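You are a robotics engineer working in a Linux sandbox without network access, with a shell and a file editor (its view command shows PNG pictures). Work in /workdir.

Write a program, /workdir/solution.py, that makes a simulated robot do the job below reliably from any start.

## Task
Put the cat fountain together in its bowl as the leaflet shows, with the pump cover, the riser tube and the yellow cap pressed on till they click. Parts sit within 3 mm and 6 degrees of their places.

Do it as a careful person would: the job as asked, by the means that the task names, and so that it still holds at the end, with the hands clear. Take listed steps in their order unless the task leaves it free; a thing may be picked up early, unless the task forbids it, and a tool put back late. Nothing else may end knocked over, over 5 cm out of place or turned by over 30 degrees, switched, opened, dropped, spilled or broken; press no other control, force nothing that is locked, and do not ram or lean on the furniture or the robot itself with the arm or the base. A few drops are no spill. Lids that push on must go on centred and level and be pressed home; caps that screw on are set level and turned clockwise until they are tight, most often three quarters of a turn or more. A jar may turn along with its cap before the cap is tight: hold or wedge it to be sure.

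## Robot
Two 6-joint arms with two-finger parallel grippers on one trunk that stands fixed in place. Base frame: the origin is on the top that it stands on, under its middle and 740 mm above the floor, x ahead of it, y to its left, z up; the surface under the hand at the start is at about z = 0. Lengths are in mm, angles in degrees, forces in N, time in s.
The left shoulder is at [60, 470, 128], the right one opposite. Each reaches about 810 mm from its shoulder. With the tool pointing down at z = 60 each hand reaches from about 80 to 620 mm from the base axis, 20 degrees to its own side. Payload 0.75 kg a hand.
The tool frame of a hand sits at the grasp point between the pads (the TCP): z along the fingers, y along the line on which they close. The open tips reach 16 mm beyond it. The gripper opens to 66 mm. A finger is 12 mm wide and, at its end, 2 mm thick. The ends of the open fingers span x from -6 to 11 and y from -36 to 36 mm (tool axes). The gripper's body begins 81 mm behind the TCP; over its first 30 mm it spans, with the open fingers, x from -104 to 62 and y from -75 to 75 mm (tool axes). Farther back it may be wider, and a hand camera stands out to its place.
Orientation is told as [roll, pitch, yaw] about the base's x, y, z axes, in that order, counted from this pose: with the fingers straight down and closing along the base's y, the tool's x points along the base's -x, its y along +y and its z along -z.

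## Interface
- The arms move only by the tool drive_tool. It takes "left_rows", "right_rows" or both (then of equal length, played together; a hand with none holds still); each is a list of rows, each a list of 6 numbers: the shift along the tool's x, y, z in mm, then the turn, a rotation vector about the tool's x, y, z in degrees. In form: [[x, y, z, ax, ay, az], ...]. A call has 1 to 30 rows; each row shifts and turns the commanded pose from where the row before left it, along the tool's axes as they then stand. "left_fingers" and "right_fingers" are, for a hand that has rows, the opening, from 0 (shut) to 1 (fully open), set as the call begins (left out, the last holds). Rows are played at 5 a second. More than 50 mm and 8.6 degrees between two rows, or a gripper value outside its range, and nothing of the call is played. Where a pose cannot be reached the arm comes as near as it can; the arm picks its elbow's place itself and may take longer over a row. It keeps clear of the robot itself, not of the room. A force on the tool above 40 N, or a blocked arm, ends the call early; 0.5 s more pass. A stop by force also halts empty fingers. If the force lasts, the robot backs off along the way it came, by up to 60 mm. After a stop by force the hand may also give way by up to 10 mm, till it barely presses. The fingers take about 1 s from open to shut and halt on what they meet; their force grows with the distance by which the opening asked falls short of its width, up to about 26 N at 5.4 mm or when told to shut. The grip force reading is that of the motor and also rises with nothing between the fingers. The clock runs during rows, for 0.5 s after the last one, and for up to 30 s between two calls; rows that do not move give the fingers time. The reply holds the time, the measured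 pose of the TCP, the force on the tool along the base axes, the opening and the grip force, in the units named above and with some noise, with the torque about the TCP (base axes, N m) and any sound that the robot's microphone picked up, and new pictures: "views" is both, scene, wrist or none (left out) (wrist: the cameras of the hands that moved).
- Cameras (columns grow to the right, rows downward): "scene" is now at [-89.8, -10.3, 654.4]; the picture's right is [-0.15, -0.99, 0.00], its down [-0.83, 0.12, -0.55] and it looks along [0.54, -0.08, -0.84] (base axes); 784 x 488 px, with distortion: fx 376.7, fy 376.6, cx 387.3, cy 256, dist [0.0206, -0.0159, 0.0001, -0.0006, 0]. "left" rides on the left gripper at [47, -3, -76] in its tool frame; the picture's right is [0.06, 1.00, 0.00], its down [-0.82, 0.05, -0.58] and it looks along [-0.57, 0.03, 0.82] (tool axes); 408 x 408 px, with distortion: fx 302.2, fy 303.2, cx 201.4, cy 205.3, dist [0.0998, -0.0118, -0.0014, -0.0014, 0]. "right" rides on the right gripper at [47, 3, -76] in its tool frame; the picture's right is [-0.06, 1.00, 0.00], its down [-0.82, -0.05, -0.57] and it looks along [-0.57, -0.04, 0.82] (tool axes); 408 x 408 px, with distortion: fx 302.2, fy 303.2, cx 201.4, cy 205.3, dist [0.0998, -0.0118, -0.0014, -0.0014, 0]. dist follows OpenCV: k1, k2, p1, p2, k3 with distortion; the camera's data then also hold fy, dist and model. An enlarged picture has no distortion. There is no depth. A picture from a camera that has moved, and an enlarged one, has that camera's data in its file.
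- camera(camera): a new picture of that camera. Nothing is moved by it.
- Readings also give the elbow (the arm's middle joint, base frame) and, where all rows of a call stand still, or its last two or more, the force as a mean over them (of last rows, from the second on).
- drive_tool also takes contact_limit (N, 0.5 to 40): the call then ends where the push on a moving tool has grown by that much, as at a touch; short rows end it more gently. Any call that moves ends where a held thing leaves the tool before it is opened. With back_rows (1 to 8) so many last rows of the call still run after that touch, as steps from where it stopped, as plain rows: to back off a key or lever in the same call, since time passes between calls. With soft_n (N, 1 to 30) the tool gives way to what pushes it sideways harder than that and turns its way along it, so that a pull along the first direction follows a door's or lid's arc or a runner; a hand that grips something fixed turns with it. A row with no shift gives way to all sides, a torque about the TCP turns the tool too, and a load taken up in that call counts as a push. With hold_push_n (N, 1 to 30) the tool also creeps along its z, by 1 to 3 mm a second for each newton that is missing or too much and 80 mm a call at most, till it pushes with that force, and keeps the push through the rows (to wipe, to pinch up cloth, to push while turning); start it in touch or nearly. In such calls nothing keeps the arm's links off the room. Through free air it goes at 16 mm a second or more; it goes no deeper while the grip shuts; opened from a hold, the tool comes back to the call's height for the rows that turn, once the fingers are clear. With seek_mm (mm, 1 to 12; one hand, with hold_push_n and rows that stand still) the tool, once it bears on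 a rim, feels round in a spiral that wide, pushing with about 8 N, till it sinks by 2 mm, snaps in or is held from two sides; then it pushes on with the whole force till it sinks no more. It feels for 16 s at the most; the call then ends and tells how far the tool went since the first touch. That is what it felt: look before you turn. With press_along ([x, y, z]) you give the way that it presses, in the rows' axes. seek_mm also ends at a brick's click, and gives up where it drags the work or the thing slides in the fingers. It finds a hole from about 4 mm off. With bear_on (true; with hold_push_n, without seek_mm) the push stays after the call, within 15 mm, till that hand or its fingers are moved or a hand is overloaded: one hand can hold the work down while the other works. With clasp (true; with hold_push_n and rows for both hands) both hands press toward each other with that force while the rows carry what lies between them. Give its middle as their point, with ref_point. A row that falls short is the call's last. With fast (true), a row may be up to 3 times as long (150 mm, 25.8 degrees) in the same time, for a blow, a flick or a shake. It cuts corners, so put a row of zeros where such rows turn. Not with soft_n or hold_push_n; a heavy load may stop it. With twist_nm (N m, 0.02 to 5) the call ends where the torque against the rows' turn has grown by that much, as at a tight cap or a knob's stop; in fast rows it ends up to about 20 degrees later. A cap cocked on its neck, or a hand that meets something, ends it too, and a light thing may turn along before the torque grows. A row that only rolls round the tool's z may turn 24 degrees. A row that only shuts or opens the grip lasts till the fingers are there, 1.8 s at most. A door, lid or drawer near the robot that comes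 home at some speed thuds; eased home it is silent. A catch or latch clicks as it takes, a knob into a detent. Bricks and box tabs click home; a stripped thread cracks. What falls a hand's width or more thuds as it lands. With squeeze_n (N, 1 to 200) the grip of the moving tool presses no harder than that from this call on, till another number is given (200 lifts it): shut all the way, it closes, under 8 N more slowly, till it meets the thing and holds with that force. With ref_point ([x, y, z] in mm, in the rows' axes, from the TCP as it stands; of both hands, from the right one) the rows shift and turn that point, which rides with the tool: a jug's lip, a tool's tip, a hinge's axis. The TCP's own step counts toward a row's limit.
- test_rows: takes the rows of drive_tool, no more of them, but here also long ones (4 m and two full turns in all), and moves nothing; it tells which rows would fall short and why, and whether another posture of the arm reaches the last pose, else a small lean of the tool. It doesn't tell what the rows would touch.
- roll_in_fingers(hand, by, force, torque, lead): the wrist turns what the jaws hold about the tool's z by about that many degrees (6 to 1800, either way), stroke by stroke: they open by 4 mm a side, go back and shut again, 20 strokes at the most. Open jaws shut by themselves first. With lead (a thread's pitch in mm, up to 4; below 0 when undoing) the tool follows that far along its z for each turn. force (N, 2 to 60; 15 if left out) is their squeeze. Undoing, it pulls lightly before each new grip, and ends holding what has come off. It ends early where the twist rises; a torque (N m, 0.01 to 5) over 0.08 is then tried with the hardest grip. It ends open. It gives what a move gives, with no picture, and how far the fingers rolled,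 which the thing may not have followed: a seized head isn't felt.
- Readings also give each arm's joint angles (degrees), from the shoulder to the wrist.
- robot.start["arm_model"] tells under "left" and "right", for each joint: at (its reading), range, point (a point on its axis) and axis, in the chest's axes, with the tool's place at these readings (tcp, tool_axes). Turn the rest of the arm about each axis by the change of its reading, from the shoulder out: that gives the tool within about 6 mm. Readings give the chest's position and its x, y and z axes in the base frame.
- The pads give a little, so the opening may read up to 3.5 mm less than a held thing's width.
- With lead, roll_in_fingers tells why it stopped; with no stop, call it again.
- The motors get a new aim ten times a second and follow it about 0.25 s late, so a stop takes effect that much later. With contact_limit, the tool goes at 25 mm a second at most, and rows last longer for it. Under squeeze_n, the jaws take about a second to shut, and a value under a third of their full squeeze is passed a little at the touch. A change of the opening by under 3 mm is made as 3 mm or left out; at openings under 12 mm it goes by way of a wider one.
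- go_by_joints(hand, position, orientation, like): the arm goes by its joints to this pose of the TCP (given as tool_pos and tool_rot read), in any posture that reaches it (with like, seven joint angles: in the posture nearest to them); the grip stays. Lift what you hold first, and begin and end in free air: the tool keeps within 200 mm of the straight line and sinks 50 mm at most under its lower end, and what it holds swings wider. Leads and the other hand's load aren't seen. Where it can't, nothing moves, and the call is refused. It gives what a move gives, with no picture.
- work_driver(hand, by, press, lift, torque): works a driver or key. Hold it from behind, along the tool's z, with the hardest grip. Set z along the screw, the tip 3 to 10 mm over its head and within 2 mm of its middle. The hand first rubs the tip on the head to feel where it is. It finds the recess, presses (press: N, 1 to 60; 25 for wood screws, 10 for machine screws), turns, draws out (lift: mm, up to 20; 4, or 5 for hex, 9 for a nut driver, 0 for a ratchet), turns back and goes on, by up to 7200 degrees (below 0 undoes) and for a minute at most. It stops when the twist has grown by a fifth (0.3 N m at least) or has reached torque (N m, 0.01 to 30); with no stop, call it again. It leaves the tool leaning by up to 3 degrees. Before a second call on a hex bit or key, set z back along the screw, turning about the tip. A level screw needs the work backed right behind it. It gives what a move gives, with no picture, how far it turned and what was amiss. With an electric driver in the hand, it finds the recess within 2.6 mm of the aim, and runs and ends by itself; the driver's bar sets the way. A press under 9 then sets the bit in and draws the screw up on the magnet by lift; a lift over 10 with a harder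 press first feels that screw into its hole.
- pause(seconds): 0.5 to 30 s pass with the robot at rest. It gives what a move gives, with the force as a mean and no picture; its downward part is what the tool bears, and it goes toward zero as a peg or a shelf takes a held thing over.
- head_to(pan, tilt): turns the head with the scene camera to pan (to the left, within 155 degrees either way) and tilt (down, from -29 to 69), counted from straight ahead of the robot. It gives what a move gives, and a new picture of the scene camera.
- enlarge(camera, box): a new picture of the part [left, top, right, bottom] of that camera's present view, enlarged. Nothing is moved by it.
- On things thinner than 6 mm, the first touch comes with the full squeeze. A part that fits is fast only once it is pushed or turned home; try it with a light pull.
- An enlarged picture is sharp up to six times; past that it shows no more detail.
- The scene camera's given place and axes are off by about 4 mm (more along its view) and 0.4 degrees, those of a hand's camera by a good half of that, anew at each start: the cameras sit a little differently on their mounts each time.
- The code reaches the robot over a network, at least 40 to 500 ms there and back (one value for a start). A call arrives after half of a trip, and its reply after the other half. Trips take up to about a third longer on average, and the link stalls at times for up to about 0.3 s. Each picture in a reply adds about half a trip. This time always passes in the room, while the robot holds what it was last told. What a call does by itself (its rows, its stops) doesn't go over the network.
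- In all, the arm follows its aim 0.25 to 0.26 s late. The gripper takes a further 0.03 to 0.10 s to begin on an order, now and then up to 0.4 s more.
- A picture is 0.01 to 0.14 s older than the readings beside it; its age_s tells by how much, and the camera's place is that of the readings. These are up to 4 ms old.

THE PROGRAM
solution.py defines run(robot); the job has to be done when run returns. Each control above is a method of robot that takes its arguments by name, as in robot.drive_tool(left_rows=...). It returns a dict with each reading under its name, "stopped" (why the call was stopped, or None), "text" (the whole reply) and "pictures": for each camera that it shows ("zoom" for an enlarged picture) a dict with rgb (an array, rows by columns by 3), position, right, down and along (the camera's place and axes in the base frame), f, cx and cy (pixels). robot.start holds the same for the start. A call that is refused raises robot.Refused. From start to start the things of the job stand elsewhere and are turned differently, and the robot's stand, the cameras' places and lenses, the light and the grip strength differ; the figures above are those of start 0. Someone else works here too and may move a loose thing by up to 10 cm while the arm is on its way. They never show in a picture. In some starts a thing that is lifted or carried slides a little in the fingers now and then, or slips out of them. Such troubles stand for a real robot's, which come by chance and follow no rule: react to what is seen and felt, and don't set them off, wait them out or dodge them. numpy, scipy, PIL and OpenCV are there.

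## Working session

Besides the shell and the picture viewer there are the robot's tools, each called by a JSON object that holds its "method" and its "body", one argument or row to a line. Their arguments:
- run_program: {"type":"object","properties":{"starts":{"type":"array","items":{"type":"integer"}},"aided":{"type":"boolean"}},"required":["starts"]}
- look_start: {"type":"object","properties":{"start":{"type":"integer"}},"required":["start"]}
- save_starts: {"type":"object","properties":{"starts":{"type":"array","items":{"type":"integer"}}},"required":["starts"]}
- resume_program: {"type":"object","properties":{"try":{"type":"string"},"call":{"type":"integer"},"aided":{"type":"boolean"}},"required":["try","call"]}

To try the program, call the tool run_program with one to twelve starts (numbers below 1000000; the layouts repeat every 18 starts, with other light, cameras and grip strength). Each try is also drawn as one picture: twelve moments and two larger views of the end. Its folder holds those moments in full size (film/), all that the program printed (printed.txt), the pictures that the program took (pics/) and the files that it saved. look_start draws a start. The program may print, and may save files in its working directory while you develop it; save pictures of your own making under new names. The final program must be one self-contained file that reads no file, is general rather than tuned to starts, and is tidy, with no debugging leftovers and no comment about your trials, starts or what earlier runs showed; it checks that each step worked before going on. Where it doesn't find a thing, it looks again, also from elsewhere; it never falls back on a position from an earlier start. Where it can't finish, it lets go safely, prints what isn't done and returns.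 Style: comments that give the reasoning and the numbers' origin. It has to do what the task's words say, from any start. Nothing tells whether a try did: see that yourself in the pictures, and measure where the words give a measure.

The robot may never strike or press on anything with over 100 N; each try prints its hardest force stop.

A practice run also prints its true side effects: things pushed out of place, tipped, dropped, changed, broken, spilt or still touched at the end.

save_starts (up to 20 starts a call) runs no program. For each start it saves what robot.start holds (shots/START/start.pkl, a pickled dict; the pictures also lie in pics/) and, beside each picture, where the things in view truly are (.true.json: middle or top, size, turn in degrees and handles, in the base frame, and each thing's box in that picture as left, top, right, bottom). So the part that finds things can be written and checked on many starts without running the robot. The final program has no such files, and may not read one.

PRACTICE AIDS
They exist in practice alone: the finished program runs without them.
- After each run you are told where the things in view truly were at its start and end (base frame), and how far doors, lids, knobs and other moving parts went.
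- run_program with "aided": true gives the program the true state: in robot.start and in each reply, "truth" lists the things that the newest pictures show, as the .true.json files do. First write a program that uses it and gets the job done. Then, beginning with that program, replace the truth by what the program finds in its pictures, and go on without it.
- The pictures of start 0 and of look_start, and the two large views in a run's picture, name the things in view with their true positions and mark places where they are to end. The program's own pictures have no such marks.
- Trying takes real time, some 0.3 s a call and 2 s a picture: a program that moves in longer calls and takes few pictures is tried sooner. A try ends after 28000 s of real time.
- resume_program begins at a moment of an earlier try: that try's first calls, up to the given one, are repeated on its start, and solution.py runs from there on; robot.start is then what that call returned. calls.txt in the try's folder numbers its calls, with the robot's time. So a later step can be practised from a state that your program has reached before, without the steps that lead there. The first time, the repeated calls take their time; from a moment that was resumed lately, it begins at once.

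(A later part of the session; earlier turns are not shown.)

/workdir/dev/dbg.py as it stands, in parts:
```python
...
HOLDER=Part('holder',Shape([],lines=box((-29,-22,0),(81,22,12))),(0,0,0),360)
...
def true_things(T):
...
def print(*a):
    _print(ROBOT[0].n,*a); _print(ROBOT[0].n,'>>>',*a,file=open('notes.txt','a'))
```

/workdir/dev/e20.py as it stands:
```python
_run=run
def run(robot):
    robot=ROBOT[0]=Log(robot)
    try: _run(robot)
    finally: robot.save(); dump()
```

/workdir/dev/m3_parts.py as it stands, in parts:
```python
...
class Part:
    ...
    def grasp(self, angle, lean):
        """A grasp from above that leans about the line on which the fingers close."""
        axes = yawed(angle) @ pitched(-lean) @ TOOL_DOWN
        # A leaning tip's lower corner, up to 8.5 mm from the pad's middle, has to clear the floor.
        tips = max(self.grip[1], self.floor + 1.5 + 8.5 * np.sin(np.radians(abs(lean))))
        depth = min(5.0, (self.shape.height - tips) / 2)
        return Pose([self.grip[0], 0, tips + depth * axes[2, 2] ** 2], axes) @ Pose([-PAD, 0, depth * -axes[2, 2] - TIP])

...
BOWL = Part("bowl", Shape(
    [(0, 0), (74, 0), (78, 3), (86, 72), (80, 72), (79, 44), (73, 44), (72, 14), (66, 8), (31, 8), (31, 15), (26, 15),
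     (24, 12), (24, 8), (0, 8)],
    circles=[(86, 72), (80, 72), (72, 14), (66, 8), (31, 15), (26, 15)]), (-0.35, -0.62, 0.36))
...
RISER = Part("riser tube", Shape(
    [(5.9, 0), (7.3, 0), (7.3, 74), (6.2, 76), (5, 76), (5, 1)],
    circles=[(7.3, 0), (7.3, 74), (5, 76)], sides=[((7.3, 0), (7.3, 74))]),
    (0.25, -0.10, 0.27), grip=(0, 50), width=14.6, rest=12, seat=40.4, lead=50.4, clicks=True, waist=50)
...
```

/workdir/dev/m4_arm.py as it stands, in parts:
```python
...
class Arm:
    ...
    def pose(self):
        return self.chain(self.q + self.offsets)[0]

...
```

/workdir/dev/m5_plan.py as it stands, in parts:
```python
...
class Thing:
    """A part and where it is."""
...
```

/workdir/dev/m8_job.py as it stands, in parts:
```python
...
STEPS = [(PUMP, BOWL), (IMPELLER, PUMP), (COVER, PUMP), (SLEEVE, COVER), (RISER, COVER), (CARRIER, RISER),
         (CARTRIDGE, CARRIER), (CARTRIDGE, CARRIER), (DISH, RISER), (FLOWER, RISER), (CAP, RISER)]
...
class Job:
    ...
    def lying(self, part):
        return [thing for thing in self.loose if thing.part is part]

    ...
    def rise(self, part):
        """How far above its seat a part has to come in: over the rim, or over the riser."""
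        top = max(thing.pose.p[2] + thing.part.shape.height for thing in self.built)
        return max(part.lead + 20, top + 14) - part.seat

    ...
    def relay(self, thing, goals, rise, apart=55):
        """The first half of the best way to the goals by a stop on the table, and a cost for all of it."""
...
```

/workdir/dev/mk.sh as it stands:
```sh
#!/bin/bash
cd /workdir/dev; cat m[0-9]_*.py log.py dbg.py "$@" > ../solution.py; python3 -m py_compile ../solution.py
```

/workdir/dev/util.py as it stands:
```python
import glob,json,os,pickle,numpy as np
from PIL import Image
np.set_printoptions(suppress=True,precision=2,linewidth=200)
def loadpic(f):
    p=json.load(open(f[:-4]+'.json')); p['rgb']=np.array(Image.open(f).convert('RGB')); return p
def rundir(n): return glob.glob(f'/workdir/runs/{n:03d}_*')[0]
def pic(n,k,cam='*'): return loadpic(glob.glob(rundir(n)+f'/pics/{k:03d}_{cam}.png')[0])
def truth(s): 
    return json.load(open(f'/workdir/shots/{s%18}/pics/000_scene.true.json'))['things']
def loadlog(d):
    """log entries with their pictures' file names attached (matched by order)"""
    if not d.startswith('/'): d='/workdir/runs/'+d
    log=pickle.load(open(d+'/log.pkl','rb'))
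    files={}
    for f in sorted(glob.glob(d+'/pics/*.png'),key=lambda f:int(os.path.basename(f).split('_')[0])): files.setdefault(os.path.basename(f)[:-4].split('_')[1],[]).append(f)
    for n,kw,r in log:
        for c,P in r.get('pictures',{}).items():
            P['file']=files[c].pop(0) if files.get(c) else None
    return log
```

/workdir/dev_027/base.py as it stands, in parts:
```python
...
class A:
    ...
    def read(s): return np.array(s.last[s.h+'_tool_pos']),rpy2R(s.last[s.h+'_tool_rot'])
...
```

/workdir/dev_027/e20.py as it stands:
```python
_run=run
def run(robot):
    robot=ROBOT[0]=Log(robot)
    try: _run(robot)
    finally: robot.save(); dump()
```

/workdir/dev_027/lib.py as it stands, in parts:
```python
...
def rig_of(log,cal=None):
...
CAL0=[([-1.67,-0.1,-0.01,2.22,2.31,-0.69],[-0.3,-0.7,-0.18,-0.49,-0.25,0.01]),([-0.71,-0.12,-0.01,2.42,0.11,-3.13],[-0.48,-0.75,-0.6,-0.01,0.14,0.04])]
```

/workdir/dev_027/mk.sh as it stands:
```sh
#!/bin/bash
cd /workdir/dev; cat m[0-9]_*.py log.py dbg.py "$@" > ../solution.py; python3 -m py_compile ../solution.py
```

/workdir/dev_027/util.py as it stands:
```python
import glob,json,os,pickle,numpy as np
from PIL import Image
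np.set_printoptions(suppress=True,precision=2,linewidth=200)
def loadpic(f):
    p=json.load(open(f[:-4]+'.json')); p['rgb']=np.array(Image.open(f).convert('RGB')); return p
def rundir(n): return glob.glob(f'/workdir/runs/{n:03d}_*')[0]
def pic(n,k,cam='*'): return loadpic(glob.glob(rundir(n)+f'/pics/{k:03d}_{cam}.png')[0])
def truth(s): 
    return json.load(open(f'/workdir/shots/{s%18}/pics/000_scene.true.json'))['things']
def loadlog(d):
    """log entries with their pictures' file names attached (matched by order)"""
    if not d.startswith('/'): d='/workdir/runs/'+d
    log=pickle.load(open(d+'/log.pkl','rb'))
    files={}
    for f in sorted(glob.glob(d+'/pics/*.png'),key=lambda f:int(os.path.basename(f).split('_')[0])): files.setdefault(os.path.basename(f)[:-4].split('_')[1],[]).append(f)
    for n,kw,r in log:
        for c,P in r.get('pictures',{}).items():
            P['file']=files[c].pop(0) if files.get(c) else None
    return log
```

```bash
cd /workdir/dev; cat -n m8_job.py | sed -n 1,330p
```

```text
     1	# ----------------------------------------------------------------------------
     2	# The job
     3	# ----------------------------------------------------------------------------
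     4	
     5	# The leaflet's order, and for each part the one in the fountain by which it is lined up.
     6	STEPS = [(PUMP, BOWL), (IMPELLER, PUMP), (COVER, PUMP), (SLEEVE, COVER), (RISER, COVER), (CARRIER, RISER),
     7	         (CARTRIDGE, CARRIER), (CARTRIDGE, CARRIER), (DISH, RISER), (FLOWER, RISER), (CAP, RISER)]
     8	CLEAR, PLAUSIBLE = 0.5, 0.33        # shares of a right fit are 0.45 to 0.9, those of a wrong one up to 0.3
     9	
    10	
    11	def measure(arm, shape, pose, spread, span, steps, others=()):
    12	    """Fits a shape near pose to a close picture of the arm's camera.
    13	
    14	    steps: lists of nudges to the pose to start from; a list is tried only if those before it fit badly.
    15	    """
    16	    view = arm.look(pose(shape.corners), span + 8)
    17	    best = Fit(pose)
    18	    for step in steps:
    19	        fit = locate(view, shape, [pose.nudged(nudge) for nudge in step], span, spread,
    20	                     [other.solid for other in others], level=False, tries=4 + len(step) // 20, expected=pose)
    21	        best = max(best, fit, key=lambda fit: fit.merit)
    22	        if best.merit > CLEAR:
    23	            break
    24	    return best
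    25	
    26	
    27	def nudges(way, shifts, yaws=(0,), tilts=((0, 0, 0),)):
    28	    return [np.r_[way * shift, np.add(tilt, UP * yaw)] for shift in shifts for yaw in yaws for tilt in tilts]
    29	
    30	
    31	def yaws_of(part, most):
    32	    """Turns of up to most degrees, in steps that move the part's rim by 3 mm at most."""
    33	    step = min(170 / part.shape.radius, 5.0)
    34	    count = int(min(most, part.period / 2) / step + 0.5)
    35	    return np.arange(-count, count + 1) * step
    36	
    37	
    38	def leaning(angle):
    39	    return [(0, 0, 0)] + list(ring(angle)[::3])
    40	
    41	
    42	def attitudes(part, tilts, yaw):
    43	    """Axes in which a part that fell with this yaw may lie at these tilts."""
    44	    yaws = yaw + np.arange(0, min(part.period, 90), 5) - min(part.period, 90) // 2
    45	    return [yawed(way) @ pitched(tilt) @ yawed(spin) for tilt in tilts
    46	            for way in np.linspace(0, 360, 1 + int(36 * np.sin(np.radians(tilt))), endpoint=False)
    47	            for spin in (yaws - way if part.period else [0])]
    48	
    49	
    50	class Job:
    51	    def __init__(self, robot):
    52	        self.rig = Rig(robot)
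    53	        self.head = Head(self.rig)
    54	        self.loose = []         # things that are not fitted
    55	        self.built = []         # the bowl, and the parts that are fitted in it
    56	        self.rim = None         # the bowl's pose as the scene camera sees it
    57	        self.holder = None      # where the riser stands on its holder
    58	        self.arm = None         # the arm at work
    59	        self.held = None        # the thing in its fingers, in the tool's frame
    60	        self.released = None    # the pose in which this step's part last left the fingers
    61	        self.snaps = 0          # the clicks heard before this step
    62	
    63	    @property
    64	    def things(self):
    65	        return self.loose + self.built
    66	
    67	    @property
    68	    def steps_left(self):
    69	        return STEPS[max(len(self.built) - 1, 0):]
    70	
    71	    @property
    72	    def clicked(self):
    73	        return self.rig.snaps > self.snaps
    74	
    75	    def last(self, part):
    76	        return [thing for thing in self.built if thing.part is part][-1]
    77	
    78	    def lying(self, part):
    79	        return [thing for thing in self.loose if thing.part is part]
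    80	
    81	    def missing(self, part):
    82	        return len(self.lying(part)) < sum(step[0] is part for step in self.steps_left)
    83	
    84	    def park(self):
    85	        for arm in self.rig.arms:
    86	            park(arm, self.things)
    87	
    88	    def choose(self, arm):
    89	        """Sets this arm to work; the other makes way."""
    90	        if self.arm not in (None, arm):
    91	            park(self.arm, self.things)
    92	        self.arm = arm
    93	
    94	    def go(self, arm, goal):
    95	        """Takes this arm to goal with what it holds."""
    96	        self.choose(arm)
    97	        load = self.held.pose(underside(self.held.part.shape)) if self.held else np.zeros((0, 3))
    98	        travel(arm, goal, self.things, load)
    99	        arm.jump(goal)
   100	
   101	    # Looking from afar
   102	
   103	    def prepare(self):
   104	        """Finds the things, and calibrates the arms and the scene camera on the bowl."""
   105	        for arm in self.rig.arms:
   106	            arm.jump(home(arm))
   107	        self.head.error = np.zeros(3)
   108	        self.loose = search(self.head, [BOWL] + [part for part, _ in STEPS], [])
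   109	        if not self.lying(BOWL) or not self.lying(LEAFLET):
   110	            raise Trouble("the bowl and the leaflet are not in sight")
   111	        bowl = self.lying(BOWL)[0]
   112	        before = self.rim_near(bowl.pose, 8, spread_of(5, 3, 0.3, 0.01))
   113	        place = calibrate(self.rig, bowl.pose.p * [1, 1, 0], self.things)
   114	        if norm(self.rim_near(before, 8).p - before.p) > 1.5:
   115	            raise Trouble("the bowl was moved during the calibration")
   116	        self.head.error = place - before.p
   117	        self.rim = Pose(place, before.R)
   118	        for thing in self.loose:
   119	            thing.pose = thing.pose.shifted(self.head.error)
   120	        self.loose.remove(bowl)
   121	        self.built = [Thing(BOWL, Pose(place))]
   122	        self.holder = next((thing.pose.p for thing in self.lying(RISER)), None)
   123	
   124	    def rim_near(self, pose, span, spread=spread_of(5, 0.1, 0.05, 0.01)):
   125	        """The bowl's pose by its rim, as the scene camera sees it. While an arm hides it, nothing is learnt."""
   126	        view = self.head.look(pose(RIM.corners), span + 80)
   127	        hide_robot(view, self.rig.arms)
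   128	        if self.held:
   129	            view.hide((self.arm.pose @ self.held.pose)(self.held.part.shape.corners), 4)
   130	        if len(visible_edges(view, RIM, pose)[0]) < 50:
   131	            return pose
   132	        fit = locate(view, RIM, [pose], span, spread, tries=4 + span // 8, expected=pose)
   133	        note("rim", fit, pose)
   134	        if fit.share < 0.25:
   135	            raise Trouble("the bowl is not where it was")
   136	        return fit.pose
   137	
   138	    def check_bowl(self):
   139	        if norm((self.rim_near(self.rim, 10).p - self.rim.p)[:2]) > 3:
   140	            raise Trouble("the bowl is not where it was")
   141	
   142	    def shift_fountain(self, by):
   143	        for thing in self.built:
   144	            thing.pose = thing.pose.shifted(by)
   145	
   146	    def survey(self):
   147	        """Finds the bowl and the loose parts afresh."""
   148	        self.park()
   149	        # A wide picture is too coarse to tell the rim from the carrier's edge, so a close one follows.
   150	        shift = (self.rim_near(self.rim_near(self.rim, 130), 10).p - self.rim.p) * [1, 1, 0]
   151	        if norm(shift) > 3:
   152	            self.rim = self.rim.shifted(shift)
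   153	            self.shift_fountain(shift)
   154	        parts = [part for part, _ in self.steps_left]
   155	        # From here an overturned part may pass for an upright one, so one that was handled is left to retrieve.
   156	        wanted = [part for part in parts if not (self.released and part is parts[0])]
   157	        before, self.loose = self.loose, find_leaflet(self.head.look(), self.built[0]) or self.lying(LEAFLET)
   158	        self.loose += search(self.head, wanted, self.things)
   159	        # A hand's camera may have measured the earlier poses more exactly, or where this camera cannot see.
   160	        for old in before:
   161	            same = [new for new in self.lying(old.part) if old.part.apart(new.pose, old.pose) < 12]
   162	            if same:
   163	                same[0].pose = old.pose
   164	            elif self.missing(old.part):
   165	                self.loose.append(old)
   166	
   167	    def look_around(self, part):
   168	        """Seeks a part with the hands' cameras: first behind the bowl, where the scene camera cannot see."""
   169	        bowl = self.built[0].pose.p
   170	        spots = [(bowl + [130, 0, 0], arm) for arm in self.rig.arms]
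   171	        spots += [(arm.shoulder * [1, 1, 0] + yawed(arm.side * azimuth) @ [radius, 0, 0], arm) for arm in self.rig.arms
   172	                  for radius, azimuth in ((480, 0), (480, 35), (450, 75), (250, 60), (250, 0))]
   173	        for spot, arm in spots:
   174	            pose = viewpoint(arm, spot, Relief(self.things), -5, 0, 0, 300)
   175	            if pose is not None:
   176	                self.go(arm, pose)
   177	                self.loose += search(arm, [part], self.things)
   178	                if not self.missing(part):
   179	                    return
   180	        raise Trouble(f"the {part.name} is nowhere to be seen")
   181	
   182	    def retrieve(self, part):
   183	        """Seeks a part that has left the fingers: where that was, where its colour shows, and in the bowl."""
   184	        view = self.head.look()
   185	        hide_robot(view, self.rig.arms)
   186	        tone = tones(view)
   187	        for thing in self.things:
   188	            view.hide(thing.pose(thing.part.shape.corners), 2)
   189	        places = [pose(part.shape.middle) for pose in [self.released] + likely_places(view, tone, part)[:2]]
   190	        best, seen = Fit(self.released), []
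   191	        for place in places + [self.built[0].pose.p]:
   192	            if best.share < 0.62 and all(norm((place - other)[:2]) > 45 for other in seen):
   193	                seen.append(place)
   194	                best = max(best, self.examine(part, place * [1, 1, 0]), key=lambda fit: fit.share)
   195	        if best.share > 0.42:
   196	            self.loose.append(Thing(part, best.pose))
   197	
   198	    # Looking closely
   199	
   200	    def examine(self, part, place):
   201	        """The best fit of the part within 70 mm of a place: also on top of other things, tilted or overturned."""
   202	        shape = part.shape
   203	        top = max([0] + [thing.pose(thing.part.shape.corners)[:, 2].max() for thing in self.things if thing.part is not LEAFLET
   204	                         and norm((thing.pose(thing.part.shape.middle) - place)[:2]) < 50 + shape.radius + thing.part.shape.radius])
   205	        for arm in sorted(self.rig.arms, key=lambda arm: norm(place - arm.shoulder)):
   206	            pose = viewpoint(arm, place + UP * (0.7 * top - 30), Relief(self.things), -15, 0, 0, 190 + shape.radius / 2)
   207	            if pose is not None:
   208	                break
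   209	        else:
   210	            return Fit(self.released)
   211	        self.go(arm, pose)
   212	        view = arm.look(place + UP * top / 2, 70 + shape.radius)
   213	        for thing in self.things:
   214	            if thing.part is part:
   215	                view.hide(thing.pose(shape.corners), 0)
   216	        solids, fit = [thing.solid for thing in self.built], Fit(self.released)
   217	        for tilts in [(0, 90, 180), (12, 24, 152, 166)] if part.waist else [(0,), (12, 24)]:
   218	            if fit.share < 0.62:
   219	                guesses = [part.resting(place + UP * level, axes) for axes in attitudes(part, tilts, self.released.yaw)
   220	                           for level in np.arange(0, top + 1, 8)]
   221	                fit = max(fit, locate(view, shape, guesses, 70, spread_of(5, 5, 4, 4), solids, tries=40), key=lambda fit: fit.share)
   222	                note("examine", part.name, fit, fit.pose.p, round(fit.pose.tilt))
   223	        return self.sight_near(part, fit.pose, 6, [nudges(self.sight_line(fit.pose), (-6, -3, 0, 3, 6), yaws_of(part, 4), leaning(4))])
   224	
   225	    def sight_line(self, pose):
   226	        return unit(pose.p - (self.arm.pose @ self.arm.mount).p)
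   227	
   228	    def sight_near(self, part, pose, span, steps, spread=(5, 4, 2, 4), label="near"):
   229	        """Fits a part that is not yet fitted."""
   230	        spread = spread_of(*spread[:3], spread[3] if part.period else 0.01, pose.R)
   231	        fit = measure(self.arm, part.shape, pose, spread, span, steps, self.built)
   232	        note(label, part.name, fit, pose)
   233	        return fit
   234	
   235	    def sight_loose(self, thing, span):
   236	        part, way = thing.part, self.sight_line(thing.pose)
   237	        steps = [nudges(way, (-4, 0, 4), yaws_of(part, 6)), nudges(way, (-12, -8, 0, 8, 12), yaws_of(part, 25))]
   238	        fit = self.sight_near(part, thing.pose, span, steps if span > 4 else [nudges(way, (0,))], (5, 4, 0.7, 4), "pick")
   239	        if fit.share < PLAUSIBLE:
   240	            self.loose.remove(thing)
   241	            raise Trouble(f"the {part.name} is not where it was")
   242	        thing.pose = fit.pose.upright() if fit.pose.tilt < 3 else fit.pose
   243	
   244	    def check_hold(self):
   245	        """Measures how the part sits in the fingers: it may have slid or turned in them."""
   246	        arm, part = self.arm, self.held.part
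   247	        tilts = [arm.pose.R[:, 1] * angle for angle in (0, -5, 5, -10, 10, -16, 16)]
   248	        steps = [nudges(-UP, (0, 3, 6, -3)), nudges(-UP, (0, 4, 8, 12, -4), yaws_of(part, 8), tilts)]
   249	        fit = self.sight_near(part, arm.pose @ self.held.pose, 4, steps, (2, 3, 2, 2), "hold")
   250	        if fit.share < 0.3:
   251	            raise Trouble(f"the {part.name} does not sit in the fingers")
   252	        self.held.pose = arm.pose.inv() @ fit.pose
   253	
   254	    def inspect(self, part, seat):
   255	        """The pose in which the part has come to rest."""
   256	        steps = [nudges(UP, (0,), yaws_of(part, 4 if part is CARTRIDGE else 45)),
   257	                 nudges(UP, (0, 4, 8, 13, -4), yaws_of(part, 6), leaning(10))]
   258	        fit = self.sight_near(part, seat, 4, steps, (2, 1.5, 2, 3), "inspect")
   259	        if fit.share < PLAUSIBLE:
   260	            raise Trouble(f"the {part.name} is not to be seen in its place")
   261	        return fit.pose
   262	
   263	    def remeasure(self, thing, spread, span, steps):
   264	        fit = measure(self.arm, thing.part.shape, thing.pose, spread, span, steps, [other for other in self.built if other is not thing])
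   265	        note("sight", thing.part.name, fit, thing.pose)
   266	        if fit.share < PLAUSIBLE:
   267	            raise Trouble(f"the {thing.part.name} is not where it was")
   268	        return fit.pose
   269	
   270	    def sight_frame(self, frame):
   271	        """Takes the whole fountain to be where the hand's camera sees this thing of it."""
   272	        steps = [nudges(self.sight_line(frame.pose), (-2.5, 0, 2.5), yaws_of(frame.part, most)) for most in (0, 15)]
   273	        pose = self.remeasure(frame, spread_of(3, 2, 0.3, 2 if frame.part.period else 0.01), 6, steps)
   274	        self.shift_fountain(pose(frame.part.shape.middle) - frame.pose(frame.part.shape.middle))
   275	
   276	    def sight_under(self, under):
   277	        """The pump has play in the bowl, and the riser on it may lean by 3 degrees."""
   278	        part = under.part
   279	        steps = [nudges(UP, (0,), yaws_of(part, most), leaning(2.5)[:None if part is RISER else 1]) for most in (2, 90)]
   280	        under.pose.p[2] = self.built[0].pose.p[2] + part.seat
   281	        under.pose = self.remeasure(under, spread_of(1.5, 0.4, 2 if part is RISER else 0.5, 2 if part.period else 0.01), 4, steps)
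   282	
   283	    def sight(self, plan, part, under):
   284	        """Measures the fountain from where the hand will be with the part, so that the arm's errors cancel.
   285	
   286	        Returns the part's seat, and its pose as it first meets the thing under.
   287	        """
   288	        self.check_bowl()
   289	        self.go(plan.arm, (plan.goal @ plan.grasp).raised(self.rise(part) if part is CARTRIDGE else part.lead - part.seat + 20))
   290	        # A wide thing tells its distance best: that is the bowl, till the dish covers it.
   291	        self.sight_frame(self.last(DISH if part in (FLOWER, CAP) else BOWL))
   292	        if under.part is not BOWL:
   293	            self.sight_under(under)
   294	        seat = min(self.seats(part), key=lambda seat: abs(wrap(seat.yaw - plan.goal.yaw)))
   295	        entry = seat.raised(part.lead - part.seat)
   296	        if part is not CARTRIDGE:
   297	            entry.p[:2] = under.pose([0, 0, under.part.shape.height])[:2]
   298	        # The carrier and the dish end in the middle of the bowl; the others stay on what they met.
   299	        return seat if part in (CARRIER, DISH) else entry.raised(part.seat - part.lead), entry
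   300	
   301	    # Planning
   302	
   303	    def seats(self, part):
   304	        """The poses that are right for the part."""
   305	        place = self.built[0].pose.p + UP * part.seat
   306	        if part is CARTRIDGE:
   307	            # Half a millimetre out from the rib leaves it the same play all round.
   308	            sides = [Pose(place, yawed(self.last(CARRIER).pose.yaw + angle)) @ Pose([0.6, 0, 0]) for angle in (90, 270)]
   309	            taken = [thing.pose.yaw for thing in self.built if thing.part is CARTRIDGE]
   310	            return [side for side in sides if all(abs(wrap(side.yaw - yaw)) > 90 for yaw in taken)]
   311	        if part in (DISH, FLOWER):
   312	            # As on the leaflet, the slots are in line with the rib and the petals with the slots.
   313	            yaw = self.last(CARRIER if part is DISH else DISH).pose.yaw
   314	            return turned(Pose(place), yaw + np.arange(0, 360, 30))
   315	        return turned(Pose(place), range(0, 360, 15))
   316	
   317	    def rise(self, part):
   318	        """How far above its seat a part has to come in: over the rim, or over the riser."""
   319	        top = max(thing.pose.p[2] + thing.part.shape.height for thing in self.built)
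   320	        return max(part.lead + 20, top + 14) - part.seat
   321	
   322	    def relief_without(self, thing):
   323	        return Relief([other for other in self.things if other is not thing])
   324	
   325	    def plan(self, thing, goals, rise=50):
   326	        plans = transfers(self.rig.arms, thing.part, thing.part.alike(thing.pose), goals, rise, self.relief_without(thing))
   327	        return next(filter(self.allows, plans[:60]), None)
   328	
   329	    def allows(self, plan):
   330	        """Asks the robot about picks near its trunk or the arm's base."""
```

```bash
cd /workdir/dev; cat -n m8_job.py | sed -n 330,620p; cat lib.py sub.py
```

```text
   330	        """Asks the robot about picks near its trunk or the arm's base."""
   331	        arm, tool = plan.arm, plan.source @ plan.grasp
   332	        if norm(tool.p[:2]) > 230 and norm((tool.p - arm.shoulder)[:2]) > 230:
   333	            return True
   334	        self.choose(arm)
   335	        out = unit((tool.p - arm.shoulder) * [1, 1, 0])
   336	        before = Pose(arm.shoulder + 260 * out + UP * 80, tool.R)
   337	        # Each pose is tried 4 mm to the worse, for the survey is not exact.
   338	        worse = -4 * (unit(tool.p * [1, 1, 0]) if norm(tool.p[:2]) < 230 else out)
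   339	        return arm.admits(before, tool.raised(60).shifted(worse), tool.shifted(worse))
   340	
   341	    def bare_places(self, thing, near, tilt=0.0, apart=55):
   342	        """For ten spots of bare table with room for the thing and the fingers, the nearest first, its poses there."""
   343	        relief, room = self.relief_without(thing), max(thing.part.shape.radius, thing.part.shape.height / 2) + 22
   344	        spots = table_grid(20.0).reshape(-1, 3)
   345	        disc = np.vstack([ring(radius) for radius in np.arange(room, 0, -12)])
   346	        bare = (relief.under(spots[:, None] + disc).max(1) == 0) & (spots[:, 0] > 100) & (np.abs(spots[:, 1]) < 620 - room)
   347	        if self.holder is not None:
   348	            # The holder is as pale as the table and may be turned any way: it reaches 84 mm from the riser.
   349	            bare &= np.linalg.norm((spots - self.holder)[:, :2], axis=1) > 84 + room
   350	        chosen = []
   351	        for spot in sorted(spots[bare], key=lambda spot: norm(spot - near)):
   352	            if len(chosen) < 10 and all(norm(spot - other) > apart for other in chosen):
   353	                chosen.append(spot)
   354	        return [[thing.part.resting(spot, yawed(way) @ pitched(tilt)) for way in range(0, 360, 15)] for spot in chosen]
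   355	
   356	    def relay(self, thing, goals, rise, apart=55):
   357	        """The first half of the best way to the goals by a stop on the table, and a cost for all of it."""
   358	        part, relief, options = thing.part, self.relief_without(thing), []
   359	        tilt = thing.pose.tilt if thing.pose.tilt > OVERTURNED else 0
   360	        for stops in self.bare_places(thing, np.array([220.0, 0, 0]), tilt, apart):
   361	            costs = {}
   362	            for plan in transfers(self.rig.arms, part, stops, goals, rise, relief):
   363	                costs.setdefault(plan.source, plan.cost)
   364	            good = [pose for stop in costs if costs[stop] < min(costs.values()) + 6 for pose in part.alike(stop)[:1 if tilt else None]]
   365	            first = good and self.plan(thing, good[:48])
   366	            if first:
   367	                # Only the second half needs to be exact; the stop itself counts for 12.
   368	                options.append((0.3 * first.cost + 12 + min(costs.values()), first))
   369	        return min(options, key=lambda option: option[0], default=(np.inf, None))
   370	
   371	    # Handling
   372	
   373	    def pick(self, plan, thing):
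   374	        """Takes the thing and lifts it."""
   375	        arm, part, thing.pose = plan.arm, thing.part, plan.source
   376	        tool = thing.pose @ plan.grasp
   377	        clear = thing.pose(part.shape.corners)[:, 2].max() - tool(finger_points(part.width))[:, 2].min() + 12
   378	        self.go(arm, tool.raised(clear + 35))
   379	        self.sight_loose(thing, 14)
   380	        plan.source = thing.pose
   381	        if not self.allows(plan):
   382	            raise Trouble(f"the {part.name} is too near the robot for this grip")
   383	        arm.move((thing.pose @ plan.grasp).raised(clear), speed=80, width=plan.opening)
   384	        self.sight_loose(thing, 4)
   385	        tool = thing.pose @ plan.grasp
   386	        arm.move(tool.raised(4), speed=40)
   387	        arm.line_up(np.zeros(3), tool.p, within=0.8)
   388	        arm.dip(arm.pose.p[2] - tool.p[2])
   389	        arm.fingers(0, squeeze_n=part.squeeze)
   390	        note("grip", arm.pose.minus(tool)[:3], arm.width, part.width)
   391	        self.loose.remove(thing)
   392	        self.released = thing.pose
   393	        # The pads give a little.
   394	        if not -4 < arm.width - part.width < 3:
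   395	            raise Trouble(f"the fingers missed the {part.name}")
   396	        self.held = Thing(part, arm.pose.inv() @ thing.pose)
   397	        # Closing fingers bring the part to their middle.
   398	        self.held.pose.p[1] -= self.held.pose([part.grip[0], 0, part.grip[1]])[1]
   399	        arm.move(arm.pose.raised(25), speed=50)
   400	        self.check_hold()
   401	
   402	    def give_up_hold(self):
   403	        if self.held:
   404	            self.released, self.held = self.arm.pose @ self.held.pose, None
   405	
   406	    def let_go(self):
   407	        """Opens the fingers, only a little at first for the sake of what is beside them, and rises."""
   408	        arm = self.arm
   409	        self.give_up_hold()
   410	        if not arm.command_known:
   411	            arm.jump(arm.pose)
   412	        arm.fingers(min(arm.width + 11, OPEN), squeeze_n=FULL_SQUEEZE)
   413	        arm.move(arm.pose.raised(35), speed=50)
   414	        arm.fingers(OPEN)
   415	
   416	    def set_down(self, pose):
   417	        """Puts the held part on the table."""
   418	        arm, part, lift = self.arm, self.held.part, -1.5
   419	        self.go(arm, (pose @ self.held.pose.inv()).raised(40))
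   420	        try:
   421	            self.check_hold()
   422	        except Trouble:
   423	            # It hangs lower than it was taken, by an amount that the camera cannot tell.
   424	            lift = 8
   425	        arm.move((pose @ self.held.pose.inv()).raised(lift), speed=30)
   426	        self.loose.append(Thing(part, pose))
   427	        self.let_go()
   428	        return self.loose[-1]
   429	
   430	    def stand_up(self, thing):
   431	        """Rights an overturned part by quarter turns: the hand takes it leaning one way and sets it down leaning the other."""
   432	        for _ in range(5):
   433	            if thing.pose.tilt < OVERTURNED:
   434	                return
   435	            goals = sum(self.bare_places(thing, thing.pose.p * [1, 1, 0], 90 if thing.pose.tilt > 120 else 0, 110)[:6], [])
   436	            plan = goals and (self.plan(thing, goals) or self.relay(thing, goals[::2], 50, 130)[1])
   437	            if not plan:
   438	                break
   439	            note("TURN", plan.arm.hand, round(plan.cost), round(180 - plan.grasp.tilt), round(plan.goal.tilt), plan.goal.p)
   440	            self.pick(plan, thing)
   441	            thing = self.set_down(plan.goal)
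   442	        raise Trouble(f"the {thing.part.name} is overturned and cannot be stood up")
   443	
   444	    def lower(self, seat, entry):
   445	        """Lines the held part up and lowers it toward its seat. Tells whether it went in."""
   446	        arm, part, held = self.arm, self.held.part, self.held.pose
   447	        tool, lead = seat @ held.inv(), part.lead - part.seat
   448	        if min(arm.ease(tool), arm.ease(tool.raised(lead + 5))) < -3:
   449	            raise Trouble(f"the {part.name} sits too badly in the fingers")
   450	
   451	        def height():
   452	            return (arm.pose @ held).p[2] - seat.p[2]
   453	
   454	        point = part.shape.middle * [1, 1, 0]
   455	        arm.move((entry @ held.inv()).raised(5), speed=30)
   456	        miss = arm.line_up(held(point), entry(point))
   457	        arm.dip(height() - lead + 3)
   458	        note("lined up", round(miss, 1), (arm.pose @ held).minus(entry))
   459	        # Where the fingertips would meet something first, the part falls the last few millimetres.
   460	        tips = tool(finger_points(part.width))[:, 2].min() - (seat.p[2] - part.seat)
   461	        end = max(-2.0, part.stop + 1 - tips)
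   462	        # The first 10 mm show whether it is in, at under 10 N if it is not.
   463	        for stage in [lead - 10, end] if lead - 10 > end + 5 else [end]:
   464	            arm.move(tool.shifted((entry.p - seat.p) * stage / lead), speed=25)
   465	            note("down", round(stage, 1), (arm.pose @ held).minus(seat), arm.force)
   466	            if height() > max(stage, 0) + 4.5:
   467	                return False
   468	        return True
   469	
   470	    def click(self, point, forces):
   471	        """Presses ever harder on a point, till the click is heard."""
   472	        for force in forces:
   473	            if not self.clicked:
   474	                self.arm.press(point, force)
   475	
   476	    def insert(self, seat, entry):
   477	        """Brings the held part to its seat and lets go."""
   478	        arm, part = self.arm, self.held.part
   479	        self.go(arm, (seat @ self.held.pose.inv()).raised(self.rise(part)))
   480	        self.check_bowl()
   481	        ahead = 2.0 * unit(arm.pose.R[:, 0] * [1, 1, 0])
   482	        # What fails twice is likely mismeasured, and most so along the camera's line of sight.
   483	        for shift in (0 * ahead, 0 * ahead, ahead, -ahead, np.cross(UP, ahead), np.cross(ahead, UP)):
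   484	            arm.move((entry @ self.held.pose.inv()).raised(20), speed=60)
   485	            arm.jump(arm.pose)
   486	            self.check_hold()
   487	            if self.lower(seat.shifted(shift), entry.shifted(shift)):
   488	                self.give_up_hold()
   489	                if part.clicks:
   490	                    # From about 25 N on a part slides up the fingers. The long riser has room for that,
   491	                    # and needs them round it to stay upright; the others are then pressed from above.
   492	                    self.click(seat.p, (10, 17) if part.push else (10, 17, 24, 30, 35))
   493	                return self.let_go()
   494	        raise Trouble(f"the {part.name} does not go in")
   495	
   496	    def push(self, thing):
   497	        """Presses a part that sits on its place home, with the fingertips on its top."""
   498	        part, (width, height) = thing.part, thing.part.push
   499	        relief, options = self.relief_without(thing), []
   500	        for arm in self.rig.arms:
   501	            for lean in range(0, 36, 5):
   502	                for roll in (0, 45, -45, 90, -90):
   503	                    axes = arm.facing(thing.pose.p, lean, roll)
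   504	                    # Leaning tips touch with their lower corner.
   505	                    point = np.array([PAD - 6 * np.tanh(20 * axes[2, 0]), 0, TIP])
   506	                    tool = Pose(thing.pose([0, 0, height]), axes) @ Pose(-point)
   507	                    options.append((lean + awkwardness(arm, tool, 40, relief, hand_points(OPEN)), arm, tool, point))
   508	        cost, arm, tool, point = min(options, key=lambda option: option[0])
   509	        if cost == np.inf:
   510	            raise Trouble(f"no hand can press on the {part.name}")
   511	        self.go(arm, tool.raised(40))
   512	        thing.pose = self.inspect(part, thing.pose)
   513	        top = thing.pose([0, 0, height])
   514	        tool = tool.shifted(top - tool(point))
   515	        arm.move(tool.raised(part.shape.height - height + 15), speed=60, width=width)
   516	        arm.move(tool.raised(6), speed=30)
   517	        miss = arm.line_up(point, top)
   518	        arm.dip(arm.pose(point)[2] - top[2] + 3)
   519	        note("push", arm.hand, round(cost), round(miss, 1), arm.pose(point) - top, arm.force)
   520	        self.click(top, (19, 26, 32, 36))
   521	        self.let_go()
   522	        thing.pose = self.inspect(part, thing.pose)
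   523	
   524	    def sits(self, thing, above=4.5, tilt=4.5):
   525	        """Whether the thing is in its place. The seats leave under 3 mm of play; the rest is for the camera's errors."""
   526	        seat = min(self.seats(thing.part), key=lambda seat: thing.part.apart(thing.pose, seat))
   527	        off = thing.pose(thing.part.shape.middle) - seat(thing.part.shape.middle)
   528	        return norm(off[:2]) < 5 and -4.5 < off[2] < above and thing.pose.tilt < tilt
   529	
   530	    def accept(self, thing):
   531	        """Counts the thing as fitted if it is in its place, and has clicked where it should."""
   532	        if thing.part.push and not self.clicked and self.sits(thing, 9, 8):
   533	            self.push(thing)
   534	        if not self.sits(thing) or thing.part.clicks and not self.clicked:
   535	            return False
   536	        self.loose.remove(thing)
   537	        self.built.append(thing)
   538	        self.released, self.snaps = None, self.rig.snaps
   539	        return True
   540	
   541	    def add(self, part, under):
   542	        """Fetches the part and fits it."""
   543	        if self.missing(part) and self.released:
   544	            self.retrieve(part)
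   545	        if self.missing(part):
   546	            self.look_around(part)
   547	        for thing in self.lying(part):
   548	            if self.accept(thing):
   549	                return
   550	            self.stand_up(thing)
   551	        seats, rise = self.seats(part), self.rise(part)
   552	        # Of two cartridges the more awkward one goes first, while it has the choice of sides; but one
   553	        # that lies askew in the fountain goes before all.
   554	        plan, thing = max(((self.plan(thing, seats, rise), thing) for thing in self.lying(part)),
   555	                          key=lambda option: (option[1].pose.p[2] > 30, option[0].cost if option[0] else -1))
   556	        # Off its holder the riser stands unsafely, so it makes a stop only if it has to.
   557	        if plan is None or plan.cost > 15 and part is not RISER:
   558	            cost, first = self.relay(thing, seats, rise)
   559	            note("RELAY", part.name, plan and round(plan.cost), cost)
   560	            if cost < (plan.cost if plan else np.inf):
   561	                self.pick(first, thing)
   562	                thing = self.set_down(first.goal)
   563	                plan = self.plan(thing, seats, rise)
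   564	        if plan is None:
   565	            raise Trouble(f"no hand can bring the {part.name} to its place")
   566	        note("PLAN", part.name, plan.arm.hand, round(plan.cost), round(180 - plan.grasp.tilt))
   567	        seat, entry = self.sight(plan, part, self.last(under))
   568	        self.pick(plan, thing)
   569	        self.insert(seat, entry)
   570	        self.loose.append(Thing(part, self.inspect(part, seat)))
   571	        if not self.accept(self.loose[-1]):
   572	            raise Trouble(f"the {part.name} is not seated")
   573	
   574	    def free_hand(self):
   575	        """Puts down what the hand still holds, and opens it."""
   576	        arm = self.arm
   577	        if arm is None or arm.width > OPEN - 3:
   578	            return
   579	        if self.held and arm.width > self.held.part.width - 4:
   580	            thing, grasp = Thing(self.held.part, arm.pose @ self.held.pose), self.held.pose.inv()
   581	            relief, near = self.relief_without(thing), (arm.shoulder + 0.6 * (thing.pose.p - arm.shoulder)) * [1, 1, 0]
   582	            for poses in self.bare_places(thing, near, 90 * round(thing.pose.tilt / 90)):
   583	                costs = [awkwardness(arm, pose @ grasp, 50, relief, hand_points(OPEN)) for pose in poses]
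   584	                if min(costs) < np.inf:
   585	                    self.set_down(poses[np.argmin(costs)])
   586	                    return
   587	        self.let_go()
   588	
   589	
   590	def run(robot):
   591	    job = Job(robot)
   592	    troubles = 0
   593	    while job.steps_left and troubles < 7:
   594	        try:
   595	            if not job.built:
   596	                job.prepare()
   597	            elif troubles:
   598	                job.free_hand()
   599	                job.survey()
   600	            job.add(*job.steps_left[0])
   601	            troubles = 0
   602	        except (Trouble, robot.Refused) as trouble:
   603	            print(f"Trouble: {trouble}")
   604	            troubles += 1
   605	    try:
   606	        job.free_hand()
   607	        job.park()
   608	    except (Trouble, robot.Refused) as trouble:
   609	        print(f"Trouble: {trouble}")
   610	    if job.steps_left:
   611	        print("Not fitted:", ", ".join(part.name for part, _ in job.steps_left))
   612	    else:
   613	        print("The fountain is put together.")
import glob
for _f in sorted(glob.glob('/workdir/dev/m[0-9]_*.py')): exec(compile(open(_f).read(),_f,'exec'))
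from util import *
def overlay(view,items,size=408,crop=True,gamma=False):
    """items: (shape,pose[,others])"""
    P=[view.project(it[1](visible_edges(view,it[0],it[1],it[2] if len(it)>2 else (),6*1.0)[0])) for it in items]
    al=np.concatenate(P)
    lo,hi=(np.maximum(al.min(0)-20,0),np.minimum(al.max(0)+20,view.size)) if crop and len(al) else (np.zeros(2),view.size)
    k=size/(hi-lo).max(); im=view.rgb.copy()
    if gamma: im=(255*(im/255.)**.6).astype(np.uint8)
    im[view.hidden>0]=im[view.hidden>0]*0.7+[0,0,60]
    im=cv2.warpAffine(im,np.array([[k,0,-k*lo[0]],[0,k,-k*lo[1]]]),(size,size),flags=cv2.INTER_CUBIC)
    for uv,c in zip(P,[(255,0,0),(0,255,0),(255,0,255),(0,0,255)]*5):
        for u in (uv-lo)*k: cv2.circle(im,tuple(np.round(u*16).astype(int)),16,c,-1,cv2.LINE_AA,4)
    return im
def grid(ims,out='/workdir/pics/a.png',cols=4,labels=None):
    h=max(i.shape[0] for i in ims); w=max(i.shape[1] for i in ims); W=np.zeros((h*((len(ims)+cols-1)//cols),w*min(cols,len(ims)),3),np.uint8)
    for n,i in enumerate(ims):
        i=np.ascontiguousarray(i)
        if labels: cv2.putText(i,str(labels[n]),(3,14),0,0.45,(255,255,255),3); cv2.putText(i,str(labels[n]),(3,14),0,0.45,(200,0,0),1)
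        W[(n//cols)*h:(n//cols)*h+i.shape[0],(n%cols)*w:(n%cols)*w+i.shape[1]]=i
    Image.fromarray(W).save(out)
class FakeRobot:
    def __init__(s,start): s.start=start
def rig_of(log,cal=None):
    st=dict(log[0][2]); st['pictures']={c:loadpic(p['file']) for c,p in st['pictures'].items()}
    rig=Rig(FakeRobot(st))
    for n,kw,r in log[1:]:
        if 'left_tool_pos' in r and any(h in r['pictures'] for h in ('left','right')):
            for a in rig.arms: a.take(r)
    if cal is not None:
        for a,(o,m) in zip(rig.arms,cal): a.offsets=np.array(o); a.mount_error=np.array(m); a.calibrated=True
    return rig
CAL0=[([-1.67,-0.1,-0.01,2.22,2.31,-0.69],[-0.3,-0.7,-0.18,-0.49,-0.25,0.01]),([-0.71,-0.12,-0.01,2.42,0.11,-3.13],[-0.48,-0.75,-0.6,-0.01,0.14,0.04])]
def sub(f,*pairs):
    s=open(f).read()
    for a,b in pairs:
        assert a in s,(f,a)
        s=s.replace(a,b)
    open(f,'w').write(s)
def between(f,a,b,new):
    s=open(f).read(); i=s.index(a); j=s.index(b,i) if b else len(s)
    open(f,'w').write(s[:i]+new+s[j:])
```

```bash
cd /workdir/dev; cat > tplan.py <<'EOF'
from lib import *
import lib,time,sys
exec(open('dbg.py').read().split('_print=print')[0]); lib.note=lambda *a:None
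log=loadlog('009_start0'); rig=rig_of(log,CAL0); Job.allows=lambda s,p:True
for s in map(int,sys.argv[1:]):
    job=Job.__new__(Job); job.rig=rig; T=true_things(truth(s))
    job.built=[t for t in T if t.part is BOWL]; job.loose=[t for t in T if t.part not in (BOWL,HOLDER)]; row=[]; t0=time.time(); job.holder=job.lying(RISER)[0].pose.p
    for part,under in STEPS:
        seats=job.seats(part); rise=job.rise(part)
        plan,t=max([(job.plan(t,seats,rise),t) for t in job.lying(part)],key=lambda o:o[0].cost if o[0] else -1)
        row.append('  ---  ' if plan is None else '%s%2d c%-2d'%(plan.arm.hand[0],round(180-plan.grasp.tilt),plan.cost))
        if plan is None or plan.cost>15 and part is not RISER:
            c,f=job.relay(t,seats,rise); row[-1]+='(%.0f)'%(c)
        job.loose.remove(t); job.built.append(Thing(part,plan.goal if plan else seats[0]))
    print('%2d'%s,' '.join(row),round(time.time()-t0),flush=True)
EOF
(python3 tplan.py 0 1 2 3 4 5 6 7 8 > /tmp/tp0.txt 2>&1 &) ; timeout 560 python3 tplan.py 9 10 11 12 13 14 15 16 17 > /tmp/tp1.txt 2>&1; sleep 5; cat /tmp/tp0.txt /tmp/tp1.txt
```

```text
 0 r 0 c0  r 0 c1  r 0 c0  r 0 c0  l20 c37 l30 c27(13) l35 c28(21) r 5 c12 r 0 c0  r 0 c0  r 0 c0  14
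 1 r 0 c1  r 0 c1  r 0 c0  l 0 c3  l10 c5  l10 c8  l10 c13 r 0 c10 r 5 c4  r 5 c3  l10 c6  1
 2 r 0 c0  r 0 c1  r 0 c0  l 0 c1  l10 c5  l10 c7  l 5 c9  r 0 c3  r 0 c0  r 0 c0  l10 c5  1
 3 r 0 c0  r 0 c2  r 0 c0  l10 c14 l15 c21 l20 c23(21) l20 c20(28) r 0 c10 r 0 c0  r 0 c0  r 0 c2  14
 4 r 0 c0  l10 c7  r 0 c0  r 0 c0  l10 c9  l10 c12 l10 c16(24) r 0 c11 r 0 c0  r 0 c0  l10 c9  4
 5 r 0 c0  l30 c28(12) r 0 c0  r 0 c0  r25 c46 l35 c34(12) l35 c39(20) r 0 c9  r 0 c0  r 0 c1  l30 c61(12) 19
 6 r 0 c0  l10 c9  r 0 c0  r 0 c0  l10 c11 l10 c12 l10 c15(27) r 0 c8  r 0 c0  r 0 c0  l15 c15(14) 6
 7 r 0 c0  l15 c17(17) r 0 c0  l 0 c0  l 0 c0  l 0 c1  r 0 c10 l 5 c5  r 0 c2  r 0 c2  l 0 c0  4
 8 l10 c8  l10 c5  r10 c6  l 0 c4  l10 c7  l10 c9  l10 c15(24)   ---  (27) r10 c13 r10 c14 l10 c10 6
 9 r 0 c0  l10 c11 r 0 c0  r 0 c4  l10 c12 l10 c15(15) l10 c18(22) r 0 c11 r 0 c0  r 0 c6  l10 c13 14
10 r 0 c0  r 0 c0  r 0 c0  r 0 c0  l20 c32 l25 c24(12) l20 c36(21) r 0 c9  r 0 c0  r 0 c0  l20 c32(12) 16
11 r 0 c0  r 0 c2  r 0 c0  l25 c21(12) r10 c8  l30 c29(21) l25 c51(29) r 0 c11 r 0 c0  r 0 c0  l25 c49(13) 19
12 r 0 c0  r 0 c2  r 0 c0  l20 c21(12) l20 c39 l30 c28(16) l25 c43(21) r 0 c10 r 0 c0  r 0 c0  l25 c45(12) 20
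13 r 0 c0  l30 c37(12) r 0 c0  r 0 c0  r20 c27 r10 c11 l35 c31(14) r 0 c3  r 0 c0  r 0 c0  l35 c78(12) 8
14 r 5 c9  l10 c16(21) r10 c6  r10 c6  l15 c19 l20 c21(24) l20 c20(21) r30 c34(36) r10 c13 r10 c13 l15 c19(24) 23
15 r 0 c0  l30 c35(13) r 0 c0  l30 c34(12) r 5 c5  r25 c22(16) r 5 c3    ---  (17) r 0 c0  r 0 c0  r 0 c2  16
16 r 0 c0  r 0 c6  r 0 c0  r 0 c0  l25 c50 l35 c31(16) l35 c32(17) r 0 c4  r 0 c0  r 0 c0  r 0 c1  12
17 r 0 c0  r 0 c0  r 0 c0  l25 c26(12) l25 c51 l35 c31(30) l35 c31(14) r 0 c2  r 0 c0  r 0 c0  r10 c8  15
```

```bash
cd /workdir/dev; ./mk.sh e20.py
```

```text
(no output)
```

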